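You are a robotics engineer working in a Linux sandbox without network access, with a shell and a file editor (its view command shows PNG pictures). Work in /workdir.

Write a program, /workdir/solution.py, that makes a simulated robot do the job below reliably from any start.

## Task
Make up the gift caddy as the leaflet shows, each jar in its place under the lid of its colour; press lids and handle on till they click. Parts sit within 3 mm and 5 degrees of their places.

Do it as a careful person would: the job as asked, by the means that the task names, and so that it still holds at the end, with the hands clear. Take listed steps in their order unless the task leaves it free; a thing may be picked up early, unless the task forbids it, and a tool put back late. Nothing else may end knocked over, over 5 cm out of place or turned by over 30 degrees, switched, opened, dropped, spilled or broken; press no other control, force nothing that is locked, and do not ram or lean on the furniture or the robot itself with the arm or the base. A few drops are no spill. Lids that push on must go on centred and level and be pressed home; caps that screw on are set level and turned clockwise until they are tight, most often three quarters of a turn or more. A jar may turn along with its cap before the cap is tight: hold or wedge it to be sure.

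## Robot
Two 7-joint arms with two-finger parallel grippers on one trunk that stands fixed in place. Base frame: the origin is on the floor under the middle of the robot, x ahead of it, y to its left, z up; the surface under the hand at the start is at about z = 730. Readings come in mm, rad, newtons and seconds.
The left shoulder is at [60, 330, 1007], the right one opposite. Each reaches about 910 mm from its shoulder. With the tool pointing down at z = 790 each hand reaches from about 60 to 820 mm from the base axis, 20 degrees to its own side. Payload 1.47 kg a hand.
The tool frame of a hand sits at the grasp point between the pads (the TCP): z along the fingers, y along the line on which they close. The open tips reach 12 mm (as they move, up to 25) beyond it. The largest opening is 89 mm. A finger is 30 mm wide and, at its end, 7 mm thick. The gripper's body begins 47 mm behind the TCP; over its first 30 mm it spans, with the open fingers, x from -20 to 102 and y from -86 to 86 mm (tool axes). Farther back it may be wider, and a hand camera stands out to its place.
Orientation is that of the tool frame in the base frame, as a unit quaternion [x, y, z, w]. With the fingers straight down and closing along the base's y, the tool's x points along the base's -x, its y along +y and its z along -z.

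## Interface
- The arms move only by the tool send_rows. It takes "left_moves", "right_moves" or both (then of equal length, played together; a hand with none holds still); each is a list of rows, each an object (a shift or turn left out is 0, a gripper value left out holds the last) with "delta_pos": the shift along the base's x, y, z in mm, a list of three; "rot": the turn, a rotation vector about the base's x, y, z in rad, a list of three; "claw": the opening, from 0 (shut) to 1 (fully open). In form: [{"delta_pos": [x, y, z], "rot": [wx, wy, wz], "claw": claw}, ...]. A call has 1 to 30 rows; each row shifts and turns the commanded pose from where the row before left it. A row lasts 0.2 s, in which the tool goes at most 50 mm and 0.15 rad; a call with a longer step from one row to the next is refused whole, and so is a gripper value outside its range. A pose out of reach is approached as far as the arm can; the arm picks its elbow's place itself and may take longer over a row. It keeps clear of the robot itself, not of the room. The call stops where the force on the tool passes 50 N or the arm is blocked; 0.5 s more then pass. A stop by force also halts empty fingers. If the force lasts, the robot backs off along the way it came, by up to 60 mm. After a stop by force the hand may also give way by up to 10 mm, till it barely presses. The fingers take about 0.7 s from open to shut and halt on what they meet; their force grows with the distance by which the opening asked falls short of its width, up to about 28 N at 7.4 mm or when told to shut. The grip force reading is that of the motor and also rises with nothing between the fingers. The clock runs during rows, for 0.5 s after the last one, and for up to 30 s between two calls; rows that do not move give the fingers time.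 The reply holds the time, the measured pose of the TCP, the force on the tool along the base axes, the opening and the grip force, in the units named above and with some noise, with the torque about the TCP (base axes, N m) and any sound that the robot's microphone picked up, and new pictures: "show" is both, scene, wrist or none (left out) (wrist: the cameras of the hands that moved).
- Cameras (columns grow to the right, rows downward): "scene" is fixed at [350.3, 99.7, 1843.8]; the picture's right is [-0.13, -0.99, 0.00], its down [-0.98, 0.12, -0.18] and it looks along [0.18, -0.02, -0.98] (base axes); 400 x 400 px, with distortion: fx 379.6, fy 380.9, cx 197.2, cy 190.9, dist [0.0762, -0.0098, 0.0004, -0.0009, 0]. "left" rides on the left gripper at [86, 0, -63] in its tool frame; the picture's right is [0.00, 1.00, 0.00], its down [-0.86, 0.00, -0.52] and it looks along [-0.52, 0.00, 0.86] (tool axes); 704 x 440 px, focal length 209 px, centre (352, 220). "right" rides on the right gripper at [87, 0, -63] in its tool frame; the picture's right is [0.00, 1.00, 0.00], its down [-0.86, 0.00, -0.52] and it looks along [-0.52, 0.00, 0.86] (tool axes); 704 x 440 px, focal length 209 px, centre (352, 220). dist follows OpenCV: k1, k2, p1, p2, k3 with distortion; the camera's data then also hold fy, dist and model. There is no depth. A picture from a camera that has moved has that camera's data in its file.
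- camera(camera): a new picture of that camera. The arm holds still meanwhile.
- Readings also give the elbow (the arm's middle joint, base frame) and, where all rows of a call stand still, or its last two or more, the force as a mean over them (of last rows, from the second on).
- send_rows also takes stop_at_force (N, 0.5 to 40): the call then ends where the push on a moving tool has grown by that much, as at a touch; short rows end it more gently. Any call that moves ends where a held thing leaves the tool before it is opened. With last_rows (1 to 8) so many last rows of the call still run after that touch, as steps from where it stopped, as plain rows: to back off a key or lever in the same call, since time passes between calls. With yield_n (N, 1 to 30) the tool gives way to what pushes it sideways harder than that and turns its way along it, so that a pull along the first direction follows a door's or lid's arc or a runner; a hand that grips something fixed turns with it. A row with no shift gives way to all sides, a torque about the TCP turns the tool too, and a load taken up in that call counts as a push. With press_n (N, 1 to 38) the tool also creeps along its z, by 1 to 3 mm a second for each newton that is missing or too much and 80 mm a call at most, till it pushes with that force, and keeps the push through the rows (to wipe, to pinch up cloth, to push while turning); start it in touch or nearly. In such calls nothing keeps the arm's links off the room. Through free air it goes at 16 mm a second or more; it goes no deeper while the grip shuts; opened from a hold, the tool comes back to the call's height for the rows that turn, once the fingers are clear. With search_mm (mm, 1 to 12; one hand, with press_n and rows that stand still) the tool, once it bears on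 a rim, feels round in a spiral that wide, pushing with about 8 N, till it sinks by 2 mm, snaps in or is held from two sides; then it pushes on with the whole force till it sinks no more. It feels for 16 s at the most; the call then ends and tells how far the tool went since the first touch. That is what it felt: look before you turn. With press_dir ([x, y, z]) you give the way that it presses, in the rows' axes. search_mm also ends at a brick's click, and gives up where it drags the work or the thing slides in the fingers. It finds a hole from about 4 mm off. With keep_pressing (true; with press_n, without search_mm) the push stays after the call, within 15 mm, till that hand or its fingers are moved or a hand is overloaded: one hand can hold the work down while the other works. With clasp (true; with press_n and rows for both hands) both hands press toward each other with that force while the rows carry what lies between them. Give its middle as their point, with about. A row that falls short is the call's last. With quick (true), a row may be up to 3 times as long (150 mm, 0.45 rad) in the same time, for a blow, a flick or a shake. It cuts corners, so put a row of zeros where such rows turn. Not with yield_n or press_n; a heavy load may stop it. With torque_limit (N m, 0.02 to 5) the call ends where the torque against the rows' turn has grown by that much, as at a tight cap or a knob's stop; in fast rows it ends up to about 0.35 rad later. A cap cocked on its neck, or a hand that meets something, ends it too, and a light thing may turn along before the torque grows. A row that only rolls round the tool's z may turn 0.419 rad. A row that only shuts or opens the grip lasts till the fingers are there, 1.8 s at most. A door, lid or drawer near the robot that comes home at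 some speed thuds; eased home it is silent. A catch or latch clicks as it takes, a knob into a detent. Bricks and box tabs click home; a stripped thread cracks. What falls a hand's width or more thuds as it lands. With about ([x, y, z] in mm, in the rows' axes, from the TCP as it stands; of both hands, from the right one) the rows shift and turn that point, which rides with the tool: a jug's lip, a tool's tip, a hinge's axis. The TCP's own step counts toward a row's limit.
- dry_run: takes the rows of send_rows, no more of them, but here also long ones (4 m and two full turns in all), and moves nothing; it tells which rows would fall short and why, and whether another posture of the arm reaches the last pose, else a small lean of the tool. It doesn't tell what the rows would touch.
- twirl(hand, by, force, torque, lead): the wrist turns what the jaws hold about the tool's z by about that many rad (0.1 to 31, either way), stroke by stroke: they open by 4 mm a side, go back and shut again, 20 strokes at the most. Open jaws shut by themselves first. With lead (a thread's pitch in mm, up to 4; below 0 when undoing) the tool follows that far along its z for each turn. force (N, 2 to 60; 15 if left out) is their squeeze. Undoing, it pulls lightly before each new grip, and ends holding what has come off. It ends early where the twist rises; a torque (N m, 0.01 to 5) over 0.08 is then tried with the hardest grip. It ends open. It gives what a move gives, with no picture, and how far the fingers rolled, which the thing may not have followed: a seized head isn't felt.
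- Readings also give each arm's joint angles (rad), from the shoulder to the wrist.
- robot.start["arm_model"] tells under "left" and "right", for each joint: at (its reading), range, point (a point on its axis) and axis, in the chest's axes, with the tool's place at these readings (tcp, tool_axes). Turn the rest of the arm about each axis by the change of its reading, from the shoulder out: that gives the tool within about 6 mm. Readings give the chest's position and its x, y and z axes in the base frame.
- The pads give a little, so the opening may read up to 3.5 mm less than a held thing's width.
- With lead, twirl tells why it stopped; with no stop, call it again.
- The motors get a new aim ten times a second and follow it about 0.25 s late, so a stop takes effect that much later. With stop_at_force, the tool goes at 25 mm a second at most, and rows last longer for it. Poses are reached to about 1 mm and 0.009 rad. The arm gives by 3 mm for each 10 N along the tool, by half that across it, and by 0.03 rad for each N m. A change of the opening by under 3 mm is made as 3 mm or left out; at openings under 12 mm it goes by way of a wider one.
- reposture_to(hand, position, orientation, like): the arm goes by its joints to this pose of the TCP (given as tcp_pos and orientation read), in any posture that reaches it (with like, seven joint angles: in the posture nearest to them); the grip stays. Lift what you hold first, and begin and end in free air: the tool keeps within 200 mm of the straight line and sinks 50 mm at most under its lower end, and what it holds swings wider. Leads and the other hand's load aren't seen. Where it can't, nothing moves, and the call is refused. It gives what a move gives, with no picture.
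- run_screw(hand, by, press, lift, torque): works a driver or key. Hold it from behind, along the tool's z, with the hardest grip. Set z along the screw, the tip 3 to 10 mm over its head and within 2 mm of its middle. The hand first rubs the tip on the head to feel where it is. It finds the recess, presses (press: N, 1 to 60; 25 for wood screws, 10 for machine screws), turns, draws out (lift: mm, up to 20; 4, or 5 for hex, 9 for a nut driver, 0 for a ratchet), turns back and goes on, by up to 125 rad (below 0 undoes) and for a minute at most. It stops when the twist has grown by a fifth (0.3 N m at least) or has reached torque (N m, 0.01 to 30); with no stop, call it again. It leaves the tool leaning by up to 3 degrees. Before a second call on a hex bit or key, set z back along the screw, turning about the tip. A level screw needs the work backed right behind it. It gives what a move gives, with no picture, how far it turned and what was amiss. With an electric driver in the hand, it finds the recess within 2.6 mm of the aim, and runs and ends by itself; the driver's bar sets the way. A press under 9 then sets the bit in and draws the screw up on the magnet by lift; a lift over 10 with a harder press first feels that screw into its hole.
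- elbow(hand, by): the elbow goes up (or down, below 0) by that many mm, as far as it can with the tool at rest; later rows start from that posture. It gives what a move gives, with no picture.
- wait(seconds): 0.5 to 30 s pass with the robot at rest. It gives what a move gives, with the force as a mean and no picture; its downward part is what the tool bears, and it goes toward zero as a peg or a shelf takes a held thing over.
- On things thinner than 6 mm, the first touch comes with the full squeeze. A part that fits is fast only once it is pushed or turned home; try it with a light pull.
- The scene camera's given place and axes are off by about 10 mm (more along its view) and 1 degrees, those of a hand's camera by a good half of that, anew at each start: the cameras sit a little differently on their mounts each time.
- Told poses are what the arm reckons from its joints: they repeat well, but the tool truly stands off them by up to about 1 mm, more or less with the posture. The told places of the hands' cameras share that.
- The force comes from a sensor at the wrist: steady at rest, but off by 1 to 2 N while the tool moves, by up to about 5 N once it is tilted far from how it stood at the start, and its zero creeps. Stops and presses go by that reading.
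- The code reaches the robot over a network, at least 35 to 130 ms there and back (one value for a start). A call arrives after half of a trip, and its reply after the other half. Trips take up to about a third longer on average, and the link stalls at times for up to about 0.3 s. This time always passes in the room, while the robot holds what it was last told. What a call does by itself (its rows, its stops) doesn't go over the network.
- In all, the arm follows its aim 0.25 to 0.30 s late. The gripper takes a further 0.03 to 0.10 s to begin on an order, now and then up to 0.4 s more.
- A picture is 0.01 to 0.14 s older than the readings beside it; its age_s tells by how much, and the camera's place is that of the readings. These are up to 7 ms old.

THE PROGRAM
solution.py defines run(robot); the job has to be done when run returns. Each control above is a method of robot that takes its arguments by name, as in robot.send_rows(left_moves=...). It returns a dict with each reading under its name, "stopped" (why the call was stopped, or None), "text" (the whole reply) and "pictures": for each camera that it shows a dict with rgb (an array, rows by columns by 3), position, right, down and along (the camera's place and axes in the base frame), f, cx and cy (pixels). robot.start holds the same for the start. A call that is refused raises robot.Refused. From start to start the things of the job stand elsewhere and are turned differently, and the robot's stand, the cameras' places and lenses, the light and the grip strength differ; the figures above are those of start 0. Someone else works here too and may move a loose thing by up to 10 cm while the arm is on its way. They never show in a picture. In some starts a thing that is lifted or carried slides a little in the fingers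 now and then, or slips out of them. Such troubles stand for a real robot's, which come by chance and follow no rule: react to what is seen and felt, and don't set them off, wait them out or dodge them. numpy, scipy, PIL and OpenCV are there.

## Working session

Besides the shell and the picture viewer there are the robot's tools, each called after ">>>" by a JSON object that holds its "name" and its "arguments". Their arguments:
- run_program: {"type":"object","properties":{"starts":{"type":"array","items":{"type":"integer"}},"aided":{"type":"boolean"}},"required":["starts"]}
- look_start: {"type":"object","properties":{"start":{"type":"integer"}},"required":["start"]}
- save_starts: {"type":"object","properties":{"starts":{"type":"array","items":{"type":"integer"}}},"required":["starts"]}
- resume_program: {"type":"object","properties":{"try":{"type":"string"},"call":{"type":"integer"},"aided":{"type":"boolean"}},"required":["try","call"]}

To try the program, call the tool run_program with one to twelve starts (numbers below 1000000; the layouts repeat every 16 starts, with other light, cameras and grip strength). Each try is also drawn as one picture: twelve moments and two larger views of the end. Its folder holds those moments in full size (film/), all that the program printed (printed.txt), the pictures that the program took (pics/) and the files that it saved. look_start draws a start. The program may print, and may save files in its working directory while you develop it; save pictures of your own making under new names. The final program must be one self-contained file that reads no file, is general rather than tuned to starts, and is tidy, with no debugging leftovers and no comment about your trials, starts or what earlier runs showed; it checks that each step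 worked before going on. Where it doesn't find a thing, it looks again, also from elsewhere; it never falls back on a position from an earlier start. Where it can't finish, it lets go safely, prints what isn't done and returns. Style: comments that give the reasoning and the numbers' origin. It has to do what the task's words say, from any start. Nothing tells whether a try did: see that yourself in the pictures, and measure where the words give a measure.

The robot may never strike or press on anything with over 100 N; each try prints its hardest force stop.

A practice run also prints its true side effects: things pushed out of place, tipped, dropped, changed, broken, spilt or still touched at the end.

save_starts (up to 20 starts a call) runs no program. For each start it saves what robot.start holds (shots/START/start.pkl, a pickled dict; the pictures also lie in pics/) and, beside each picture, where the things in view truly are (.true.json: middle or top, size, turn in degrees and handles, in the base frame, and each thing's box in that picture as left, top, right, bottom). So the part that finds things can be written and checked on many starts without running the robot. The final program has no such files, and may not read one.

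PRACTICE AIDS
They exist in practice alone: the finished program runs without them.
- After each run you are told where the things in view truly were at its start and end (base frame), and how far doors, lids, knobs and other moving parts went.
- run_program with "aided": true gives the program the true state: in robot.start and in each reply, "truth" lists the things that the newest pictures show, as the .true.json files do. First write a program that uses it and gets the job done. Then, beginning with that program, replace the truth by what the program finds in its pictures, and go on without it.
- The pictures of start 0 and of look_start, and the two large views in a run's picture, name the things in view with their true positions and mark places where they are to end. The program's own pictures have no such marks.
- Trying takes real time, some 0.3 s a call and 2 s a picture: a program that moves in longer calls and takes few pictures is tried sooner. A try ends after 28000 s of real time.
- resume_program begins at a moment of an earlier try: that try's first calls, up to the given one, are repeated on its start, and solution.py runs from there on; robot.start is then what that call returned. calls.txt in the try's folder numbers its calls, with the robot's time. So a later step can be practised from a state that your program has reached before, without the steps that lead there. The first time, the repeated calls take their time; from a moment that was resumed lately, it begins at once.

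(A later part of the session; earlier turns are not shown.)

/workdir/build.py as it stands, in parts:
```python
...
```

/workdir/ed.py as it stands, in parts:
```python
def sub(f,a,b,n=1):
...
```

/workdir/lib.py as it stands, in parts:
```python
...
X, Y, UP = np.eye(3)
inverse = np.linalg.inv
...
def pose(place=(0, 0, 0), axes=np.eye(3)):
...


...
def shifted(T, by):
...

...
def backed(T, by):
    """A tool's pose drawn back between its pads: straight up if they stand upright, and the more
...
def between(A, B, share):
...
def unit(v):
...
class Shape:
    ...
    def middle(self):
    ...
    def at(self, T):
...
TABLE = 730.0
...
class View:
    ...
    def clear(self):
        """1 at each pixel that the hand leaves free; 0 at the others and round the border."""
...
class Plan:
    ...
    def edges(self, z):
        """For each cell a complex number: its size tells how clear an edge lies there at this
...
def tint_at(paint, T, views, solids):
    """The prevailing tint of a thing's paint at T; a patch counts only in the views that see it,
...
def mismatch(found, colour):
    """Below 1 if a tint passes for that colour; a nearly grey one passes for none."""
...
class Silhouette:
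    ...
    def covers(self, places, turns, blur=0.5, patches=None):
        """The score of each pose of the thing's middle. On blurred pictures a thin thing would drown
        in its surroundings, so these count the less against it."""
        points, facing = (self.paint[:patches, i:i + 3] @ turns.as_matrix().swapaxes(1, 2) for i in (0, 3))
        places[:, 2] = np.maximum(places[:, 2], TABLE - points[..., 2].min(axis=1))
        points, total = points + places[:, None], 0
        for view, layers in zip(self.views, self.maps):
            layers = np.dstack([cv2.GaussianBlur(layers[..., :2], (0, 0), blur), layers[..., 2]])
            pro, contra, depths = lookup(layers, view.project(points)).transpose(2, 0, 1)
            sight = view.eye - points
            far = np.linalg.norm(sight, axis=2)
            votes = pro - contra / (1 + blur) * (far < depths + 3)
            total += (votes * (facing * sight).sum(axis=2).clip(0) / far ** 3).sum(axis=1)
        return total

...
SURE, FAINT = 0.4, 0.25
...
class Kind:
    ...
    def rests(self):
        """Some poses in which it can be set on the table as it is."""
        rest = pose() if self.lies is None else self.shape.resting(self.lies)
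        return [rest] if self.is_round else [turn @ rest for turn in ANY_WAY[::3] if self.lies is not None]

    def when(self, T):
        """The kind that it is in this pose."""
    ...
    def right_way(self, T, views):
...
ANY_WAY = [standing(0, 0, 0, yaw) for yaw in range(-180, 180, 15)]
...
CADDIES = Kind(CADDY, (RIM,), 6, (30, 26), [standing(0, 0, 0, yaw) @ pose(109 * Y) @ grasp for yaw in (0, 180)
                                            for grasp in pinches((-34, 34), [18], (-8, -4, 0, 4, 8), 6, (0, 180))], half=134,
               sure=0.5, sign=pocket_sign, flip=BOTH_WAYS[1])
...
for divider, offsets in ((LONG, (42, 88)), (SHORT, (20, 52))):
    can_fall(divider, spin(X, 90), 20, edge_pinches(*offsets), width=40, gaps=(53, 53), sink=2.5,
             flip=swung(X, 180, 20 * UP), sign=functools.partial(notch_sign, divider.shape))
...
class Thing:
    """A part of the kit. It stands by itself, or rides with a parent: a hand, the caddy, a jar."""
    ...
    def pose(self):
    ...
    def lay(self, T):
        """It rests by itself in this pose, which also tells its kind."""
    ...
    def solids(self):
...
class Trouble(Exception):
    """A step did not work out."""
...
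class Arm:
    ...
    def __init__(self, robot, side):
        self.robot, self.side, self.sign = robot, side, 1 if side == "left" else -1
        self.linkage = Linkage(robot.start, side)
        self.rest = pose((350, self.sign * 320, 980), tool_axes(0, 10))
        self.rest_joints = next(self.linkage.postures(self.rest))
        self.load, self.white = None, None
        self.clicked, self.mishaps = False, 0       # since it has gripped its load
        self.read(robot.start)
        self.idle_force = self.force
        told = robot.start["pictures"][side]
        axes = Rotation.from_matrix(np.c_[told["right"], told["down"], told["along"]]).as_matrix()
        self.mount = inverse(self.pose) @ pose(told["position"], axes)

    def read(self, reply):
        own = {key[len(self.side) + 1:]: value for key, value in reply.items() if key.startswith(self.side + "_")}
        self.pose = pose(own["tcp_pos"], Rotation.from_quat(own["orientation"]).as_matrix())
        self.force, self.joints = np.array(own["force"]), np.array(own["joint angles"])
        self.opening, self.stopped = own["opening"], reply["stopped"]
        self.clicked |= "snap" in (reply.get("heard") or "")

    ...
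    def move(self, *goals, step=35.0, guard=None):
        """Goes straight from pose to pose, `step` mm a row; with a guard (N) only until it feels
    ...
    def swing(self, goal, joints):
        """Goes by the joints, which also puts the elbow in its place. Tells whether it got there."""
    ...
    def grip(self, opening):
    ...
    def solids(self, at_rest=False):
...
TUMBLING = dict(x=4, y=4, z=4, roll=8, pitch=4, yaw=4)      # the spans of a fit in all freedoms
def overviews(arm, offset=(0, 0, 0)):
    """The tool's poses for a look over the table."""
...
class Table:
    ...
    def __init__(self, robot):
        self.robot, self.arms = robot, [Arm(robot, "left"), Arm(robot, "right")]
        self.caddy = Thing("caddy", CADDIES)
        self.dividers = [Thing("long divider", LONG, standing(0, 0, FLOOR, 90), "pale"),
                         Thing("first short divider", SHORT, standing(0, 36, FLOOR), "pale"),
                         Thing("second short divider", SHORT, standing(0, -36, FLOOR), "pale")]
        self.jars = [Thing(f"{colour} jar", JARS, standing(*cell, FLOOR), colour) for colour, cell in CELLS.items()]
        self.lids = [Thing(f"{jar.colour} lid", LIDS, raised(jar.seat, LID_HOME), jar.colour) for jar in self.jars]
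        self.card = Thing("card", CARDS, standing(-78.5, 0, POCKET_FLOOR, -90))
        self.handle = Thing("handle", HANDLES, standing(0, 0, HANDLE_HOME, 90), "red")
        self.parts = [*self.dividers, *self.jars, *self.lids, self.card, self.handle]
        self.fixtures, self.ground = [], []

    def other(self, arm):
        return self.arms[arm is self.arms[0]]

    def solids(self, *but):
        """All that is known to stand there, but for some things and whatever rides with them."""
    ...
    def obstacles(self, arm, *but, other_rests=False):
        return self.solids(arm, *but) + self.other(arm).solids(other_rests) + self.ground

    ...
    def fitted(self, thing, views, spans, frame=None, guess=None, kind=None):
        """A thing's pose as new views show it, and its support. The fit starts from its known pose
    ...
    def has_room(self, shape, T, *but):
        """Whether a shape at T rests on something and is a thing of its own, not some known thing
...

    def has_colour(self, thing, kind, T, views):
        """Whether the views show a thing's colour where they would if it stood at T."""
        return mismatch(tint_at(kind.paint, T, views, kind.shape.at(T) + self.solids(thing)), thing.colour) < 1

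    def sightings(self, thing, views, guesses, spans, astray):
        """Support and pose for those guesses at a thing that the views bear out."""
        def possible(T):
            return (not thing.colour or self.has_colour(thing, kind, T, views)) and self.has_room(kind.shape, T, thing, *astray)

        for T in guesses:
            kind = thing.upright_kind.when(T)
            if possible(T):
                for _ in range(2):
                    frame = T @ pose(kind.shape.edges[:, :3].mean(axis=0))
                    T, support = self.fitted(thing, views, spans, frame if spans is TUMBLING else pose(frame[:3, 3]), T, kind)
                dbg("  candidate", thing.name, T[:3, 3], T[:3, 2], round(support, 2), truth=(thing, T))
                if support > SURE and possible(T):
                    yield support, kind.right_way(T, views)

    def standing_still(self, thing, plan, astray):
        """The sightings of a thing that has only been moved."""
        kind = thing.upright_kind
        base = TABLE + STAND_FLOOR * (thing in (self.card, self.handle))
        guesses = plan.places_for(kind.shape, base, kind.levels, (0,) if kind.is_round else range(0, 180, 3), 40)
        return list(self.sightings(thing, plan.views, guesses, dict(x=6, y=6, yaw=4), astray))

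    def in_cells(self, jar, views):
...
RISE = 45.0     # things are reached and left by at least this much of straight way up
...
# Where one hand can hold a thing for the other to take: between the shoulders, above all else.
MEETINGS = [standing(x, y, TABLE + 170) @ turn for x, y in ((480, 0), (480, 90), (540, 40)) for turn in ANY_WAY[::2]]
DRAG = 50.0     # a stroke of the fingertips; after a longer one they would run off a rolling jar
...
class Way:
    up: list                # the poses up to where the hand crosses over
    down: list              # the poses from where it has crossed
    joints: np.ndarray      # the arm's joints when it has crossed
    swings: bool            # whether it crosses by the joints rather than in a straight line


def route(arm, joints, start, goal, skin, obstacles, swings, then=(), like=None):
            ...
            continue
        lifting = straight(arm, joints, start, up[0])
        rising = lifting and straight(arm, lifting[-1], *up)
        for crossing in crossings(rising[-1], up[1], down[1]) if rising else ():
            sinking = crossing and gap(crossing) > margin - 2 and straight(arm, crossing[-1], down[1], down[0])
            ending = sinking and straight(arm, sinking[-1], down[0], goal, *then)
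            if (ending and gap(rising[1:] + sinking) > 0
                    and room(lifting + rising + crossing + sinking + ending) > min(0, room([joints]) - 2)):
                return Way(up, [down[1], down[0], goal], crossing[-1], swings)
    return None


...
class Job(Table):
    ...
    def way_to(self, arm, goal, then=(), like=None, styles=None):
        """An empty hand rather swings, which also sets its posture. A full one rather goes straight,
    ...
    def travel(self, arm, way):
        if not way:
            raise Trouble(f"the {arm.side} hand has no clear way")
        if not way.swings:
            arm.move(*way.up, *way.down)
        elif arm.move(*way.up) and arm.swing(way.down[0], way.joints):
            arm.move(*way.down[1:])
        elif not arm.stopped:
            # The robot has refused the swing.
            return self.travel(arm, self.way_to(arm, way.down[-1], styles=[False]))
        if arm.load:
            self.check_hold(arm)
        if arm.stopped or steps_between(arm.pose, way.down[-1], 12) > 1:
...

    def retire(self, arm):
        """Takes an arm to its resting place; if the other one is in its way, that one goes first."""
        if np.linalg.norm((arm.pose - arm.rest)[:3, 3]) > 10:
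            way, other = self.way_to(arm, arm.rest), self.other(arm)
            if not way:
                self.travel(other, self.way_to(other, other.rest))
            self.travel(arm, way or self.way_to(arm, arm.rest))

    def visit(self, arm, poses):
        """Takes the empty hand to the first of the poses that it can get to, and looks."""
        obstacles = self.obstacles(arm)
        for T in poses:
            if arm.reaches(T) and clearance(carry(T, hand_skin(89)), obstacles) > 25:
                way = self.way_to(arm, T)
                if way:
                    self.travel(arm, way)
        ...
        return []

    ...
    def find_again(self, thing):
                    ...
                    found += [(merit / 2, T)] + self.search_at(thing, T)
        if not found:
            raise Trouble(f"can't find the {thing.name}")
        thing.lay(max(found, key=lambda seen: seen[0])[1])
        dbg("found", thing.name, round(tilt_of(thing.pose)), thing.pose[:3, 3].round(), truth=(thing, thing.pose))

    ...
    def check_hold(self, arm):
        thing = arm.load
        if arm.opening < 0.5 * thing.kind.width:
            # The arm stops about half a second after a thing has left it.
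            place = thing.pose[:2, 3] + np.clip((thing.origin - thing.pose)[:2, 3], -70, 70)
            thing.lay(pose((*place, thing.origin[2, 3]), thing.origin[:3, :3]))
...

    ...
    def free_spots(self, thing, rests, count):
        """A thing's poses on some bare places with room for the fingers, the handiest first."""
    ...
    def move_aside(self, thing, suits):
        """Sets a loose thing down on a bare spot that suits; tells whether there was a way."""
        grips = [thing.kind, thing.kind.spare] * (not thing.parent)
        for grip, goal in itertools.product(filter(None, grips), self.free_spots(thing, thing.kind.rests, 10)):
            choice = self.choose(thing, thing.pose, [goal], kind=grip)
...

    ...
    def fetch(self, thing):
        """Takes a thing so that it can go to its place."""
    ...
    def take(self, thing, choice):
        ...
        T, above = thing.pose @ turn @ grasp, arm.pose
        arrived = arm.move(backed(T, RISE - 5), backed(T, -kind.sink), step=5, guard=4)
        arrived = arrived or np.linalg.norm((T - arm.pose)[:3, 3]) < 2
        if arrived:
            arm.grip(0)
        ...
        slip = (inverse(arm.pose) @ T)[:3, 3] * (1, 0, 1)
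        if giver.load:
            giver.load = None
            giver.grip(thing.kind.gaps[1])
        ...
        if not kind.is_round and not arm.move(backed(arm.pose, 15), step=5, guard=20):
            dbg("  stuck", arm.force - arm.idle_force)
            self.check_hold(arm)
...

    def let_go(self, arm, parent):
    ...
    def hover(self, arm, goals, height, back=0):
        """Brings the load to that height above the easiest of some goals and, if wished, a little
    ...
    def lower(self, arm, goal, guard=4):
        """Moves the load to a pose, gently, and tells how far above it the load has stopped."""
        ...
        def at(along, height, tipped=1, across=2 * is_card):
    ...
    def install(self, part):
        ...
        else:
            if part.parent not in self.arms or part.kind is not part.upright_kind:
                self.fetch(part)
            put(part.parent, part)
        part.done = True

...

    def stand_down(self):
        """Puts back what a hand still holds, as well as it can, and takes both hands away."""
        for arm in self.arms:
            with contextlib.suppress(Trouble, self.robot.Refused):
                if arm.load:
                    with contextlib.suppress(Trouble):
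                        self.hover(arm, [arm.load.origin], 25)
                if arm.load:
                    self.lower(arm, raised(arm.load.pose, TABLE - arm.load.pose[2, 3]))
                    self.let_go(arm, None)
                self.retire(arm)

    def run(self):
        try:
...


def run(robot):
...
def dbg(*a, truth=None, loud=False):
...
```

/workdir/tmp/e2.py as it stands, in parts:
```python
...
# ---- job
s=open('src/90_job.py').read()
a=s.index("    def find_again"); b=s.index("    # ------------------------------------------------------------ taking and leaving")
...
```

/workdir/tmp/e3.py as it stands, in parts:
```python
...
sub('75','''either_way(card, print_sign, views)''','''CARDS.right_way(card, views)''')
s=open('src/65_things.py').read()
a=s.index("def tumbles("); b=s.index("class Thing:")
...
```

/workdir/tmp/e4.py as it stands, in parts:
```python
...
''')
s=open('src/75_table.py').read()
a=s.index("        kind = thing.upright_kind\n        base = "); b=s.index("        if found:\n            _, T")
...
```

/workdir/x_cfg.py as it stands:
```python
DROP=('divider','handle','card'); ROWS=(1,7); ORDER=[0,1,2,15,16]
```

View /workdir/v/a.png

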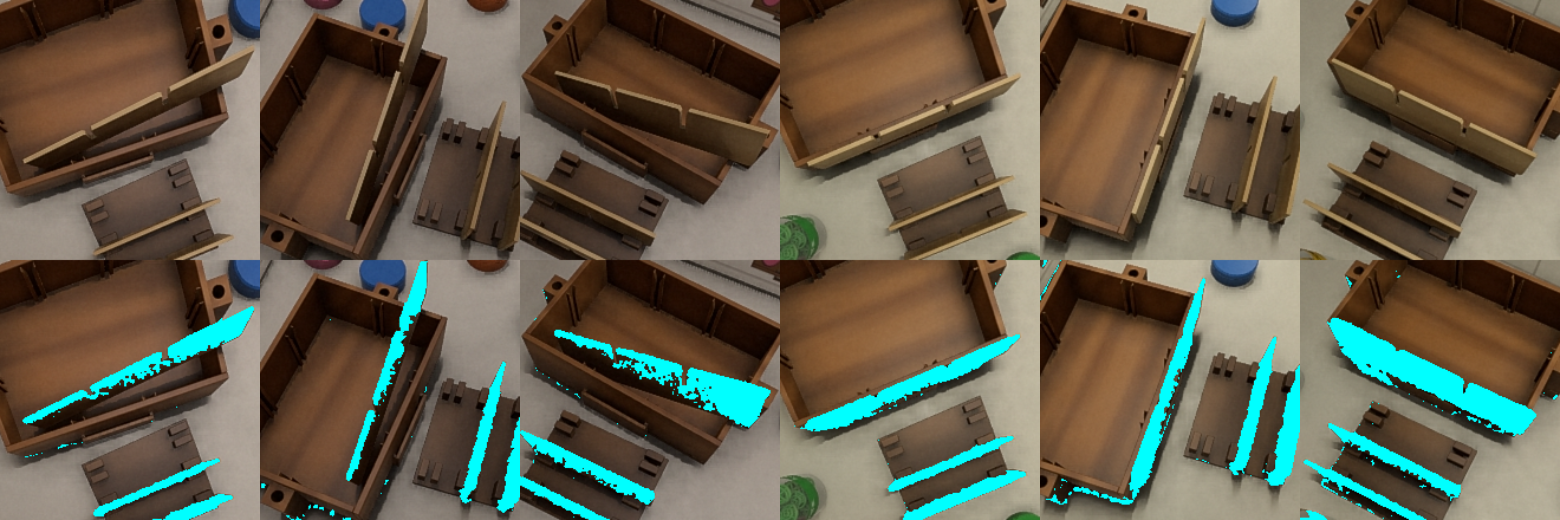

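```bash
cd /workdir && cat ed.py && cp -r src old/src_027 && cat > tmp/e6.py <<'E'
from ed import *
# both arms read every reply
sub('src/70_arm.py','''        self.load, self.white = None, None
''','''        self.load, self.white, self.partner = None, None, None
''')
sub('src/70_arm.py','''        self.read(robot.start)
''','''        self.note(robot.start)
''')
sub('src/70_arm.py','''    def read(self, reply):
        own =''','''    def read(self, reply):
        self.note(reply)
        self.partner.note(reply)

    def note(self, reply):
        own =''')
sub('src/75_table.py','''        self.caddy = Thing("caddy", CADDIES)
''','''        self.arms[1].partner, self.arms[0].partner = self.arms
        self.caddy = Thing("caddy", CADDIES)
''')
sub('src/75_table.py','''    def other(self, arm):
        return self.arms[arm is self.arms[0]]

''','')
import re
for f in ('src/75_table.py','src/90_job.py'):
    s=open(f).read()
    s=re.sub(r'self\.other\((arm|giver|choice\.arm)\)',r'\1.partner',s); assert 'self.other(' not in s; open(f,'w').write(s)
sub('src/65_things.py','sink=2.5,','sink=6,')
sub('src/80_planning.py','TABLE + 170)','TABLE + 210)')
sub('src/80_planning.py','''    swings: bool            # whether it crosses by the joints rather than in a straight line
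''','''    swings: bool            # whether it crosses by the joints rather than in a straight line
    then: list              # the poses to which it can go on
''')
sub('src/80_planning.py','crossing[-1], swings)','crossing[-1], swings, then)')
sub('src/90_job.py','''            # The robot has refused the swing.
            return self.travel(arm, self.way_to(arm, way.down[-1], styles=[False]))
''','''            # The robot has refused the swing.
            arm.move(way.up[0])
            return self.travel(arm, self.way_to(arm, way.down[-1], way.then, styles=[False]))
''')
between('src/90_job.py','    def retire(self, arm):','    def visit(','''    def retire(self, arm):
        """Takes an arm to its resting place. Where there is no way, the other arm goes first, and
        then this one goes by some place high over the table."""
        if np.linalg.norm((arm.pose - arm.rest)[:3, 3]) < 10:
            return
        way = self.way_to(arm, arm.rest)
        for mover, via in [(arm.partner, arm.partner.rest)] + [(arm, T) for T in overviews(arm)]:
            detour = not way and self.way_to(mover, via)
            if detour:
                self.travel(mover, detour)
                way = self.way_to(arm, arm.rest)
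        self.travel(arm, way)

''')
sub('src/90_job.py','''        if not found:
            raise Trouble(f"can't find the {thing.name}")
        thing.lay(max(found, key=lambda seen: seen[0])[1])
''','''        merit, T = max(found, key=lambda seen: seen[0], default=(0, None))
        if merit < SURE / 2:
            raise Trouble(f"can't find the {thing.name}")
        thing.lay(T)
''')
sub('src/90_job.py','''        arrived = arm.move(backed(T, RISE - 5), backed(T, -kind.sink), step=5, guard=4)
        arrived = arrived or np.linalg.norm((T - arm.pose)[:3, 3]) < 2
''','''        arrived = arm.move(backed(T, RISE - 5), backed(T, -kind.sink), step=5, guard=4) or (arm.pose - T)[2, 3] < 2
''')
between('src/90_job.py','''        if giver.load:
            giver.load = None''','''            dbg("  stuck"''','''        thing.origin = thing.origin if giver.load else thing.pose
        thing.parent, thing.local, thing.kind = arm, pose(slip) @ inverse(grasp), kind
        arm.load, arm.clicked, arm.mishaps = thing, False, 0
        dbg("  gripped", arm.opening, slip, arm.force - arm.idle_force)
        if giver.load:
            # It draws back along its fingers till they are clear, and then level.
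            giver.load, clear = None, giver.pose @ pose(-20 * UP)
            giver.grip(given_gap)
            giver.move(clear, shifted(clear, -70 * unit(clear[:3, 2] * (1, 1, 0))), step=15)
            self.retire(giver)
        elif not kind.is_round and not arm.move(backed(arm.pose, 15), step=5, guard=20):
''')
sub('src/90_job.py','''        thing.origin = thing.origin if giver.load else thing.pose
''','''        thing.origin, given_gap = thing.origin if giver.load else thing.pose, thing.kind.gaps[1]
''')
sub('src/90_job.py','''            if part.parent not in self.arms or part.kind is not part.upright_kind:
                self.fetch(part)
''','''            # After three mishaps in one grip the other hand takes over.
            if part.parent not in self.arms or part.kind is not part.upright_kind or part.parent.mishaps % 4 == 3:
                self.fetch(part)
''')
sub('src/90_job.py','''            thing = arm.load
            if thing and thing.upright_kind.is_round and''','''            thing = arm.load
            if thing:
                self.check_hold(arm)
            if thing and thing.upright_kind.is_round and''')
between('src/90_job.py','    def stand_down(self):','    def run(self):','''    def stand_down(self):
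        """Puts what a hand still holds back where it came from, or else on a bare spot, and takes both hands away."""
        for arm in self.arms:
            thing = arm.load
            for spots in ([thing.origin], self.free_spots(thing, thing.kind.rests, 10)) if thing else ():
                with contextlib.suppress(Trouble, self.robot.Refused):
                    if arm.load:
                        self.lower(arm, self.hover(arm, spots, 25))
                        self.let_go(arm, None)
            with contextlib.suppress(Trouble, self.robot.Refused):
                self.retire(arm)

''')
sub('src/65_things.py','''        return [rest] if self.is_round else [turn @ rest for turn in ANY_WAY[::3] if self.lies is not None]''','''        return [rest] if self.is_round else [turn @ rest for turn in ANY_WAY[::3]]''')
sub('src/90_job.py','''        grips = [thing.kind, thing.kind.spare] * (not thing.parent)
''','''        stays_put = thing.kind.is_round or thing.kind.lies is not None
        grips = [thing.kind, thing.kind.spare] * (stays_put and not thing.parent)
''')
# finder
sub('src/75_table.py','''40)
        return list(self.sightings(''','''40)
        if thing is self.card and thing.origin is not None:
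            # Any straight edge looks like its top, but it can stand only in its stand or in the pocket.
            homes = thing.origin, self.caddy.pose @ thing.seat
            guesses = [T for T in guesses if any(np.linalg.norm((T - home)[:3, 3]) < 25 for home in homes)]
        return list(self.sightings(''')
between('src/75_table.py','    def has_colour(','    def standing_still(','''    def sightings(self, thing, views, guesses, spans, astray):
        """Support and pose for those guesses at a thing that the views bear out."""
        def possible(T):
            tint = thing.colour and tint_at(kind.paint, T, views, kind.shape.at(T) + self.solids(thing))
            # In the caddy's shade a divider takes on the dark wood's hue.
            return ((not thing.colour or mismatch(tint, thing.colour) < 1 + 0.25 * (thing in self.dividers))
                    and self.has_room(kind.shape, T, thing, *astray))

        for T in guesses:
            kind = thing.upright_kind.when(T)
            if possible(T):
                for _ in range(2):
                    frame = T @ pose(kind.shape.edges[:, :3].mean(axis=0))
                    T, support = self.fitted(thing, views, spans, frame if spans is TUMBLING else pose(frame[:3, 3]), T, kind)
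                dbg("  candidate", thing.name, T[:3, 3], T[:3, 2], round(support, 2), truth=(thing, T))
                if support > SURE and possible(T):
                    yield support, kind.right_way(T, views)

''')
sub('src/62_reading.py','''        places[:, 2] = np.maximum(places[:, 2], TABLE - points[..., 2].min(axis=1))
''','''        # It rests on the table, or at most on a jar in the caddy.
        places[:, 2] = np.clip(places[:, 2], TABLE - points[..., 2].min(axis=1), TABLE + 80 + self.middle[2])
''')
sub('src/62_reading.py','''            votes = pro - contra / (1 + blur) * (far < depths + 3)
''','''            votes = pro * (far < depths + 8 * blur + 6) - contra / (1 + blur) * (far < depths + 3)
''')
E
PYTHONPATH=. python tmp/e6.py && python build.py && grep -n "has_colour\|\.other(" src/* *.py | grep -v "^lib.py\|^solution.py" | cut -c1-120; grep -n -A22 "def depths" src/50_vision.py
```

```text
def sub(f,a,b,n=1):
    import glob
    f=glob.glob(f'src/{f}*')[0]; s=open(f).read()
    assert s.count(a)>=1,('missing',f,a[:60]); assert n!=1 or s.count(a)==1,('many',f,a[:60])
    open(f,'w').write(s.replace(a,b))
def between(f,a,b,new):
    import glob
    f=glob.glob(f'src/{f}*')[0]; s=open(f).read(); i=s.index(a); j=s.index(b,i) if b else len(s)
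    open(f,'w').write(s[:i]+new+s[j:])
53:    def depths(self, solids):
54-        """How far each pixel sees until it meets one of the solids; 2 m at the most."""
55-        rows, columns = self.rgb.shape[:2]
56-        ends = carry(self.camera, 2000 * self.rays(np.mgrid[2:rows:4, 2:columns:4][::-1].reshape(2, -1).T))
57-        depths = 2000 * np.min([solid.entry(self.eye, ends, 1.5) for solid in solids], axis=0).astype(np.float32)
58-        return cv2.resize(cv2.erode(depths.reshape(rows // 4, -1), None), (columns, rows), interpolation=cv2.INTER_NEAREST)
59-
60-    @functools.cached_property
61-    def clear(self):
62-        """1 at each pixel that the hand leaves free; 0 at the others and round the border."""
63-        return np.pad(self.depths(self.blind)[1:-1, 1:-1] == 2000, 1).astype(np.float32)
64-
65-    def outline(self, edges, T):
66-        """Where the rows of an edge table lie for this view (base frame), and their directions."""
67-        points, ways, radii = carry(T, edges[:, :3]), edges[:, 3:6] @ T[:3, :3].T, edges[:, 6:]
68-        across = np.cross(ways, points - self.eye)
69-        sight = 1 - (radii / np.linalg.norm(across, axis=1, keepdims=True)) ** 2
70-        # A rod that is seen end-on has no outline along it; such rows get no direction.
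71-        return points + radii * unit(across) / np.sqrt(np.maximum(sight, 0.1)), ways * (sight > 0.1)
72-
73-
74-def nudge(freedom, amounts):
75-    """A small change of pose along the named freedoms (mm, degrees)."""Traceback (most recent call last):
  File "/workdir/tmp/e6.py", line 3, in <module>
    sub('src/70_arm.py','''        self.load, self.white = None, None
    ~~~^^^^^^^^^^^^^^^^^^^^^^^^^^^^^^^^^^^^^^^^^^^^^^^^^^^^^^^^^^^^^^
    ''','''        self.load, self.white, self.partner = None, None, None
    ^^^^^^^^^^^^^^^^^^^^^^^^^^^^^^^^^^^^^^^^^^^^^^^^^^^^^^^^^^^^^^^^^^^^^
    ''')
    ^^^^
  File "/workdir/ed.py", line 3, in sub
    f=glob.glob(f'src/{f}*')[0]; s=open(f).read()
      ~~~~~~~~~~~~~~~~~~~~~~^^^
IndexError: list index out of range
```

```bash
cd /workdir && sed -i "s|glob.glob(f'src/{f}\*')|glob.glob(f'src/{f.replace(\"src/\",\"\")}*')|" ed.py && PYTHONPATH=. python tmp/e6.py && python build.py && grep -n "has_colour\|\.other(" src/* *.py | grep -v "^lib.py\|^solution.py" | cut -c1-140
```

```text
dv.py:22:    return a.view(r['pictures'][a.side],a.pose,J.other(a).hand())
mc.py:38:        arm=ch.arm; giver=J.other(arm); kind=ch.kind
t_tmp2.py:12:        print(k,fr[:2,3],round(yaw_of(fr)),carry(T,35*UP),T[:3,2],round(s,2),J.has_room(kind.shape,fr@rest,jar),J.has_colour(ja
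t_up.py:9:        arm=ch.arm; giver=J.other(arm); kind=thing.upright_kind if giver.load else thing.kind
```

```bash
cd /workdir && cat > tmp/e7.py <<'E'
from ed import *
sub('90','''            # After three mishaps in one grip the other hand takes over.
''','')
sub('90',' or part.parent.mishaps % 4 == 3:',':')
E
PYTHONPATH=. python tmp/e7.py && sed -i 's/J.other(a)/a.partner/; s/J.other(arm)/arm.partner/' dv.py mc.py && python build.py && export OMP_NUM_THREADS=1 && (timeout 570 python t_find.py 0 -0 divider lid > tmp/o0.txt &) ; timeout 570 python t_find.py 0 -1 divider lid > tmp/o1.txt; sleep 20; cat tmp/o0.txt tmp/o1.txt | sort
```

```text
024_16_189 red lid (448, -240, 737) 0 m 0.70 e 146 tilt 180 1s BAD 154
025_22_740 orange lid (435, -164, 737) 0 m 0.64 e 77 tilt 0 1s BAD 118
027_19_120 first short divider (553, 84, 761) 7 m 0.44 e 85 tilt 41 4s BAD 154
027_30_311 pink lid (557, -25, 737) 0 m 0.60 e 0 tilt 180 1s BAD 180
good 21
good 24
```

```bash
cd /workdir && export OMP_NUM_THREADS=1 && (timeout 570 python t_find.py 0 -0 jar card > tmp/o0.txt &) ; timeout 570 python t_find.py 0 -1 jar card > tmp/o1.txt; sleep 25; cat tmp/o0.txt tmp/o1.txt | sort; echo "DROP=('divider','handle'); ROWS=(1,6); ORDER=[0,1,2,16]" > x_cfg.py && python build.py dev x_cfg.py x_drop.py
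```

```text
022_17_162 pink jar (495, 214, 765) 0 m 0.47 e 0 tilt 0 4s  150
023_20_206 yellow jar (430, -94, 765) 180 m 0.41 e 0 tilt 180 5s  77
023_20_214 yellow jar (430, -94, 765) 180 m 0.40 e 0 tilt 180 5s  80
023_20_222 yellow jar (430, -94, 765) 180 m 0.47 e 1 tilt 180 5s  80
023_20_230 yellow jar (430, -94, 765) 180 m 0.44 e 0 tilt 180 5s  80
023_20_238 yellow jar (430, -94, 765) 180 m 0.46 e 1 tilt 180 6s  80
023_25_201 yellow jar (436, 241, 765) 180 m 0.47 e 1 tilt 180 5s  82
023_34_138 red jar (641, 240, 757) 90 m 0.69 e 17 tilt 90 8s BAD 234
023_34_177 red jar (740, 436, 757) 90 m 0.72 e 16 tilt 90 9s BAD 304
023_35_113 red jar (1034, 317, 757) 90 m 0.37 e 202 tilt 0 6s BAD 176
024_22_155 red jar (744, 431, 765) 0 m 0.50 e 2 tilt 0 4s  108
024_22_184 yellow jar (621, 187, 757) 90 m 0.70 e 15 tilt 90 9s BAD 189
024_22_249 blue jar (685, 289, 765) 0 m 0.42 e 2 tilt 0 6s  89
025_16_140 yellow jar (246, 153, 757) 90 m 0.00 e 324 tilt 0 12s BAD 58
025_19_308 green jar (683, 34, 771) 180 m 0.40 e 0 tilt 180 8s  161
025_19_322 green jar (682, 34, 771) 180 m 0.48 e 2 tilt 180 8s  62
025_19_350 green jar (682, 31, 771) 180 m 0.47 e 1 tilt 180 7s  138
025_19_392 green jar (681, 28, 771) 180 m 0.48 e 1 tilt 180 8s  144
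025_22_196 red jar (744, 431, 765) 0 m 0.48 e 2 tilt 0 4s  108
025_22_272 yellow jar (620, 299, 757) 90 m 0.68 e 15 tilt 90 9s BAD 206
027_16_181 card (814, 272, 745) 98 m 0.00 e 58 tilt 0 0s BAD 99
027_16_197 card (814, 272, 745) 98 m 0.00 e 58 tilt 0 0s BAD 199
027_18_217 card (782, 288, 746) 111 m 0.42 e 29 tilt 0 0s BAD 84
027_19_259 card (779, 317, 745) 111 m 0.00 e 41 tilt 0 0s BAD 96
027_23_327 card (751, 246, 731) 90 m 0.00 e 107 tilt 0 0s BAD 98
027_23_346 card (751, 246, 731) 90 m 0.00 e 107 tilt 0 0s BAD 411
027_30_257 card (783, 293, 746) 115 m 0.00 e 46 tilt 0 0s BAD 100
good 38
good 42
```

```bash
cd /workdir && export OMP_NUM_THREADS=1 && cp lib.py tmp/lib_new.py && cat old/src_027/*.py dev_log.py > lib.py && sed -i 's/^    def other(self, arm):/    def other(self, arm):/' lib.py && python t_find.py 023_start34_138 023_start34_177 024_start22_184 025_start16_140 025_start22_272 023_start35_113; cp tmp/lib_new.py lib.py; python t_find.py 025_start16_140 -v -d | cut -c1-130
```

```text
023_34_138 red jar (641, 240, 757) 90 m 0.70 e 17 tilt 90 7s BAD 234
023_34_177 red jar (740, 436, 757) 90 m 0.72 e 16 tilt 90 8s BAD 304
024_22_184 yellow jar (621, 187, 757) 90 m 0.70 e 15 tilt 90 8s BAD 189
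025_16_140 yellow jar (246, 153, 757) 90 m 0.49 e 11 tilt 90 9s BAD 261
025_22_272 yellow jar (620, 299, 757) 90 m 0.69 e 15 tilt 90 8s BAD 206
good 1
        candidate yellow jar [263.5 158.3 730. ] [0. 0. 1.] 0.31
        in cell [673.3  88.5 736. ] 0.3
        in cell [673.4  87.3 806. ] 0.3
        scores [314.4 205.5 783.3] [100.  64.  60.  59.  58.  55.]
        candidate yellow jar [658.9   6.5 786.9] [ 0.7  0.4 -0.6] 0.38
        candidate yellow jar [661.2  10.6 788.9] [ 0.7  0.5 -0.6] 0.37
        candidate yellow jar [662.8   7.8 784.3] [ 0.6  0.5 -0.5] 0.39
        candidate yellow jar [666.   8. 786.] [ 0.6  0.6 -0.5] 0.38
        candidate yellow jar [668.9   7.3 786. ] [ 0.6  0.6 -0.6] 0.34
        candidate yellow jar [229.1 176.1 756.7] [ 1. -0.  0.] 0.35
        candidate yellow jar [237.  144.7 756.7] [0.7 0.7 0. ] 0.39
        candidate yellow jar [256.3 131.5 756.7] [0.4 0.9 0. ] 0.34
        candidate yellow jar [284.5 127.5 756.7] [-0.1  1.   0. ] 0.28
        candidate yellow jar [295.3 125.4 756.7] [-0.5  0.9  0. ] 0.27
        scores [713.1  52.1 734.2] [100. 100.  99.  96.  92.  90.]
        candidate yellow jar [662.4  10.7 793.4] [ 0.6  0.4 -0.7] 0.38
        candidate yellow jar [662.1  13.1 798.4] [ 0.6  0.4 -0.7] 0.31
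        candidate yellow jar [660.    5.4 787.8] [ 0.7  0.5 -0.6] 0.39
        candidate yellow jar [662.8   4.6 790. ] [ 0.6  0.5 -0.6] 0.34
        candidate yellow jar [664.7   8.2 785.4] [ 0.7  0.5 -0.5] 0.38
        scores [731.6  42.6 721.5] [100. 100.  94.  92.  91.  88.]
        merits yellow jar []
025_16_140 yellow jar (246, 153, 757) 90 m 0.00 e 324 tilt 0 10s BAD 58
good 0
```

View /workdir/v/a.png

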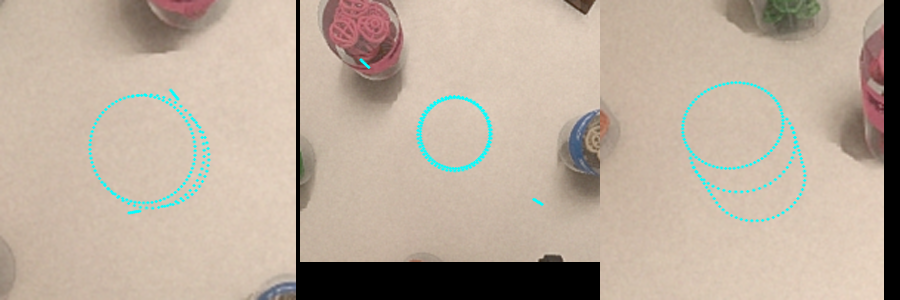

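>>> {"name": "run_program", "arguments": {"starts": [18,19,23,30,21,27], "aided": true}}

```text
start 18: the program ran to its end; ended at 592 s after 259 calls; force stops 0; side effects: none; picture: runs/028_start18/film.png
truly, at the start (base frame, mm): gift caddy middle [728.0, 65.0, 753.0], turned 77.0 degrees; long divider middle [590.0, 30.0, 754.0], turned -90.0 degrees; short divider middle [510.0, 30.0, 754.0], turned -90.0 degrees; short divider middle [550.0, 30.0, 754.0], turned -90.0 degrees; red cracker jar middle [443.0, 281.0, 765.0], turned 153.0 degrees; yellow cracker jar middle [681.0, 279.0, 765.0], turned 38.0 degrees; green cracker jar middle [388.0, 385.0, 765.0], turned 70.0 degrees; pink cracker jar middle [383.0, 114.0, 765.0], turned 168.0 degrees; blue cracker jar middle [567.0, 217.0, 765.0], turned 82.0 degrees; orange cracker jar middle [567.0, 388.0, 765.0], turned 28.0 degrees; gift card middle [810.0, 275.0, 768.0], turned -90.0 degrees; red jar lid middle [620.0, -411.0, 737.0], turned -90.0 degrees; yellow jar lid middle [348.0, -103.0, 737.0], turned -143.0 degrees; green jar lid middle [724.0, -396.0, 737.0], turned -96.0 degrees; pink jar lid middle [840.0, -275.0, 737.0], turned -7.0 degrees; blue jar lid middle [801.0, -164.0, 737.0], turned 121.0 degrees
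truly, at the end (base frame, mm): gift caddy middle [705.0, 69.0, 753.0], turned -98.0 degrees; long divider middle [709.0, 69.0, 756.0], turned -98.0 degrees; short divider middle [704.0, 33.0, 756.0], turned 172.0 degrees; short divider middle [714.0, 104.0, 756.0], turned -8.0 degrees; red cracker jar middle [443.0, 281.0, 765.0], turned 153.0 degrees; yellow cracker jar middle [681.0, 279.0, 765.0], turned 38.0 degrees; green cracker jar middle [388.0, 385.0, 765.0], turned 70.0 degrees; pink cracker jar middle [383.0, 114.0, 765.0], turned 168.0 degrees; blue cracker jar middle [567.0, 217.0, 765.0], turned 82.0 degrees; orange cracker jar middle [567.0, 388.0, 765.0], turned 28.0 degrees; gift card middle [810.0, 275.0, 768.0], turned -90.0 degrees; red jar lid middle [620.0, -411.0, 737.0], turned -90.0 degrees; yellow jar lid middle [348.0, -103.0, 737.0], turned -143.0 degrees; green jar lid middle [724.0, -396.0, 737.0], turned -96.0 degrees; pink jar lid middle [840.0, -275.0, 737.0], turned -7.0 degrees; blue jar lid middle [801.0, -164.0, 737.0], turned 121.0 degrees
259 t592 cpu 97

start 19: the program ran to its end; ended at 901 s after 293 calls; force stops 0; side effects: none; picture: runs/028_start19/film.png
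truly, at the start (base frame, mm): gift caddy middle [713.0, 96.0, 753.0], turned -91.0 degrees; long divider middle [590.0, 80.0, 754.0], turned -90.0 degrees; short divider middle [510.0, 80.0, 754.0], turned -90.0 degrees; short divider middle [550.0, 80.0, 754.0], turned -90.0 degrees; red cracker jar middle [891.0, 326.0, 765.0], turned 104.0 degrees; yellow cracker jar middle [447.0, 117.0, 765.0], turned -30.0 degrees; green cracker jar middle [578.0, 252.0, 765.0], turned -165.0 degrees; pink cracker jar middle [475.0, 241.0, 765.0], turned -175.0 degrees; blue cracker jar middle [713.0, 400.0, 765.0], turned -92.0 degrees; orange cracker jar middle [486.0, 381.0, 765.0], turned -46.0 degrees; gift card middle [810.0, 325.0, 768.0], turned -90.0 degrees; red jar lid middle [353.0, -148.0, 737.0], turned 5.0 degrees; yellow jar lid middle [455.0, -99.0, 737.0], turned -161.0 degrees; green jar lid middle [428.0, 24.0, 737.0], turned -127.0 degrees; pink jar lid middle [640.0, -353.0, 737.0], turned -21.0 degrees; blue jar lid middle [614.0, -119.0, 737.0], turned -86.0 degrees
truly, at the end (base frame, mm): gift caddy middle [714.0, 97.0, 753.0], turned -91.0 degrees; long divider middle [626.0, 84.0, 750.0], turned -91.0 degrees; short divider middle [510.0, 80.0, 754.0], turned -90.0 degrees; short divider middle [533.0, 77.0, 748.0], turned -90.0 degrees; red cracker jar middle [891.0, 326.0, 765.0], turned 104.0 degrees; yellow cracker jar middle [400.0, 330.0, 765.0], turned 0.0 degrees; green cracker jar middle [578.0, 252.0, 765.0], turned -165.0 degrees; pink cracker jar middle [640.0, -211.0, 765.0], turned -176.0 degrees; blue cracker jar middle [713.0, 400.0, 765.0], turned -92.0 degrees; orange cracker jar middle [486.0, 381.0, 765.0], turned -46.0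 degrees; gift card middle [810.0, 325.0, 768.0], turned -90.0 degrees; red jar lid middle [353.0, -148.0, 737.0], turned 5.0 degrees; yellow jar lid middle [455.0, -99.0, 737.0], turned -161.0 degrees; green jar lid middle [641.0, 330.0, 737.0], turned -97.0 degrees; pink jar lid middle [431.0, -210.0, 737.0], turned 88.0 degrees; blue jar lid middle [614.0, -119.0, 737.0], turned -86.0 degrees
293 t901 cpu 361

start 23: the simulator could not run this start; take another

start 30: the program ran to its end; ended at 2075 s after 699 calls; force stops 0; side effects: none; picture: runs/028_start30/film.png
truly, at the start (base frame, mm): gift caddy middle [733.0, 122.0, 753.0], turned -105.0 degrees; long divider middle [590.0, 80.0, 754.0], turned -90.0 degrees; short divider middle [510.0, 80.0, 754.0], turned -90.0 degrees; short divider middle [550.0, 80.0, 754.0], turned -90.0 degrees; red cracker jar middle [573.0, 292.0, 765.0], turned 87.0 degrees; yellow cracker jar middle [536.0, 431.0, 765.0], turned -161.0 degrees; green cracker jar middle [754.0, 421.0, 765.0], turned 136.0 degrees; pink cracker jar middle [411.0, 224.0, 765.0], turned 113.0 degrees; blue cracker jar middle [656.0, 367.0, 765.0], turned 68.0 degrees; orange cracker jar middle [445.0, 325.0, 765.0], turned 159.0 degrees; gift card middle [810.0, 325.0, 768.0], turned -90.0 degrees; red jar lid middle [396.0, -126.0, 737.0], turned -172.0 degrees; yellow jar lid middle [721.0, -210.0, 737.0], turned -84.0 degrees; green jar lid middle [426.0, 43.0, 737.0], turned 0.0 degrees; pink jar lid middle [781.0, -111.0, 737.0], turned -133.0 degrees; blue jar lid middle [885.0, -198.0, 737.0], turned -55.0 degrees
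truly, at the end (base frame, mm): gift caddy middle [737.0, 121.0, 753.0], turned -102.0 degrees; long divider middle [741.0, 120.0, 756.0], turned -102.0 degrees; short divider middle [733.0, 85.0, 756.0], turned -12.0 degrees; short divider middle [562.0, 93.0, 748.0], turned -90.0 degrees; red cracker jar middle [553.0, 373.0, 765.0], turned 93.0 degrees; yellow cracker jar middle [536.0, 431.0, 765.0], turned -161.0 degrees; green cracker jar middle [754.0, 421.0, 765.0], turned 136.0 degrees; pink cracker jar middle [411.0, 224.0, 765.0], turned 113.0 degrees; blue cracker jar middle [656.0, 367.0, 765.0], turned 68.0 degrees; orange cracker jar middle [445.0, 325.0, 765.0], turned 159.0 degrees; gift card middle [810.0, 325.0, 768.0], turned -90.0 degrees; red jar lid middle [396.0, -126.0, 737.0], turned -172.0 degrees; yellow jar lid middle [721.0, -210.0, 737.0], turned -84.0 degrees; green jar lid middle [426.0, 43.0, 737.0], turned 0.0 degrees; pink jar lid middle [804.0, -95.0, 737.0], turned -150.0 degrees; blue jar lid middle [885.0, -198.0, 737.0], turned -55.0 degrees
699 t2075 cpu 616

start 21: the program ran to its end; ended at 577 s after 245 calls; force stops 0; side effects: none; picture: runs/028_start21/film.png
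truly, at the start (base frame, mm): gift caddy middle [716.0, 76.0, 753.0], turned -89.0 degrees; long divider middle [590.0, 80.0, 754.0], turned -90.0 degrees; short divider middle [510.0, 80.0, 754.0], turned -90.0 degrees; short divider middle [550.0, 80.0, 754.0], turned -90.0 degrees; red cracker jar middle [858.0, 431.0, 765.0], turned -74.0 degrees; yellow cracker jar middle [725.0, 421.0, 765.0], turned -144.0 degrees; green cracker jar middle [386.0, 355.0, 765.0], turned -164.0 degrees; pink cracker jar middle [629.0, 298.0, 765.0], turned -15.0 degrees; blue cracker jar middle [539.0, 262.0, 765.0], turned 118.0 degrees; orange cracker jar middle [520.0, 437.0, 765.0], turned -63.0 degrees; gift card middle [810.0, 325.0, 768.0], turned -90.0 degrees; red jar lid middle [408.0, -163.0, 737.0], turned -160.0 degrees; yellow jar lid middle [433.0, 27.0, 737.0], turned 90.0 degrees; green jar lid middle [694.0, -107.0, 737.0], turned 178.0 degrees; pink jar lid middle [592.0, -122.0, 737.0], turned -103.0 degrees; blue jar lid middle [874.0, -142.0, 737.0], turned 26.0 degrees
truly, at the end (base frame, mm): gift caddy middle [713.0, 77.0, 753.0], turned -89.0 degrees; long divider middle [718.0, 77.0, 756.0], turned -89.0 degrees; short divider middle [719.0, 41.0, 756.0], turned 1.0 degrees; short divider middle [718.0, 113.0, 756.0], turned 0.0 degrees; red cracker jar middle [858.0, 431.0, 765.0], turned -74.0 degrees; yellow cracker jar middle [725.0, 421.0, 765.0], turned -144.0 degrees; green cracker jar middle [386.0, 355.0, 765.0], turned -164.0 degrees; pink cracker jar middle [629.0, 298.0, 765.0], turned -15.0 degrees; blue cracker jar middle [539.0, 262.0, 765.0], turned 118.0 degrees; orange cracker jar middle [520.0, 437.0, 765.0], turned -63.0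 degrees; gift card middle [810.0, 325.0, 768.0], turned -90.0 degrees; red jar lid middle [408.0, -163.0, 737.0], turned -160.0 degrees; yellow jar lid middle [433.0, 27.0, 737.0], turned 90.0 degrees; green jar lid middle [694.0, -107.0, 737.0], turned 178.0 degrees; pink jar lid middle [592.0, -122.0, 737.0], turned -103.0 degrees; blue jar lid middle [874.0, -142.0, 737.0], turned 26.0 degrees
245 t576 cpu 107

start 27: the program ran to its end; ended at 745 s after 289 calls; force stops 0; side effects: none; picture: runs/028_start27/film.png
truly, at the start (base frame, mm): gift caddy middle [725.0, 120.0, 753.0], turned -80.0 degrees; long divider middle [590.0, 130.0, 754.0], turned -90.0 degrees; short divider middle [510.0, 130.0, 754.0], turned -90.0 degrees; short divider middle [550.0, 130.0, 754.0], turned -90.0 degrees; red cracker jar middle [553.0, 287.0, 765.0], turned 68.0 degrees; yellow cracker jar middle [423.0, 244.0, 765.0], turned 3.0 degrees; green cracker jar middle [787.0, 517.0, 765.0], turned 150.0 degrees; pink cracker jar middle [604.0, 466.0, 765.0], turned 106.0 degrees; blue cracker jar middle [563.0, 382.0, 765.0], turned -111.0 degrees; orange cracker jar middle [382.0, 350.0, 765.0], turned -29.0 degrees; gift card middle [810.0, 375.0, 768.0], turned -90.0 degrees; red jar lid middle [561.0, -161.0, 737.0], turned -93.0 degrees; yellow jar lid middle [564.0, -70.0, 737.0], turned 153.0 degrees; green jar lid middle [378.0, -108.0, 737.0], turned -171.0 degrees; pink jar lid middle [419.0, 106.0, 737.0], turned 166.0 degrees; blue jar lid middle [843.0, -92.0, 737.0], turned 175.0 degrees
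truly, at the end (base frame, mm): gift caddy middle [706.0, 124.0, 753.0], turned -98.0 degrees; long divider middle [710.0, 123.0, 756.0], turned -98.0 degrees; short divider middle [705.0, 88.0, 756.0], turned 172.0 degrees; short divider middle [716.0, 159.0, 756.0], turned -8.0 degrees; red cracker jar middle [553.0, 287.0, 765.0], turned 68.0 degrees; yellow cracker jar middle [423.0, 244.0, 765.0], turned 3.0 degrees; green cracker jar middle [787.0, 517.0, 765.0], turned 150.0 degrees; pink cracker jar middle [604.0, 466.0, 765.0], turned 106.0 degrees; blue cracker jar middle [563.0, 382.0, 765.0], turned -111.0 degrees; orange cracker jar middle [382.0, 350.0, 765.0], turned -29.0 degrees; gift card middle [810.0, 375.0, 768.0], turned -90.0 degrees; red jar lid middle [561.0, -161.0, 737.0], turned -93.0 degrees; yellow jar lid middle [564.0, -70.0, 737.0], turned 153.0 degrees; green jar lid middle [378.0, -108.0, 737.0], turned -171.0 degrees; pink jar lid middle [460.0, -150.0, 737.0], turned 166.0 degrees; blue jar lid middle [843.0, -92.0, 737.0], turned 175.0 degrees
289 t745 cpu 208
```

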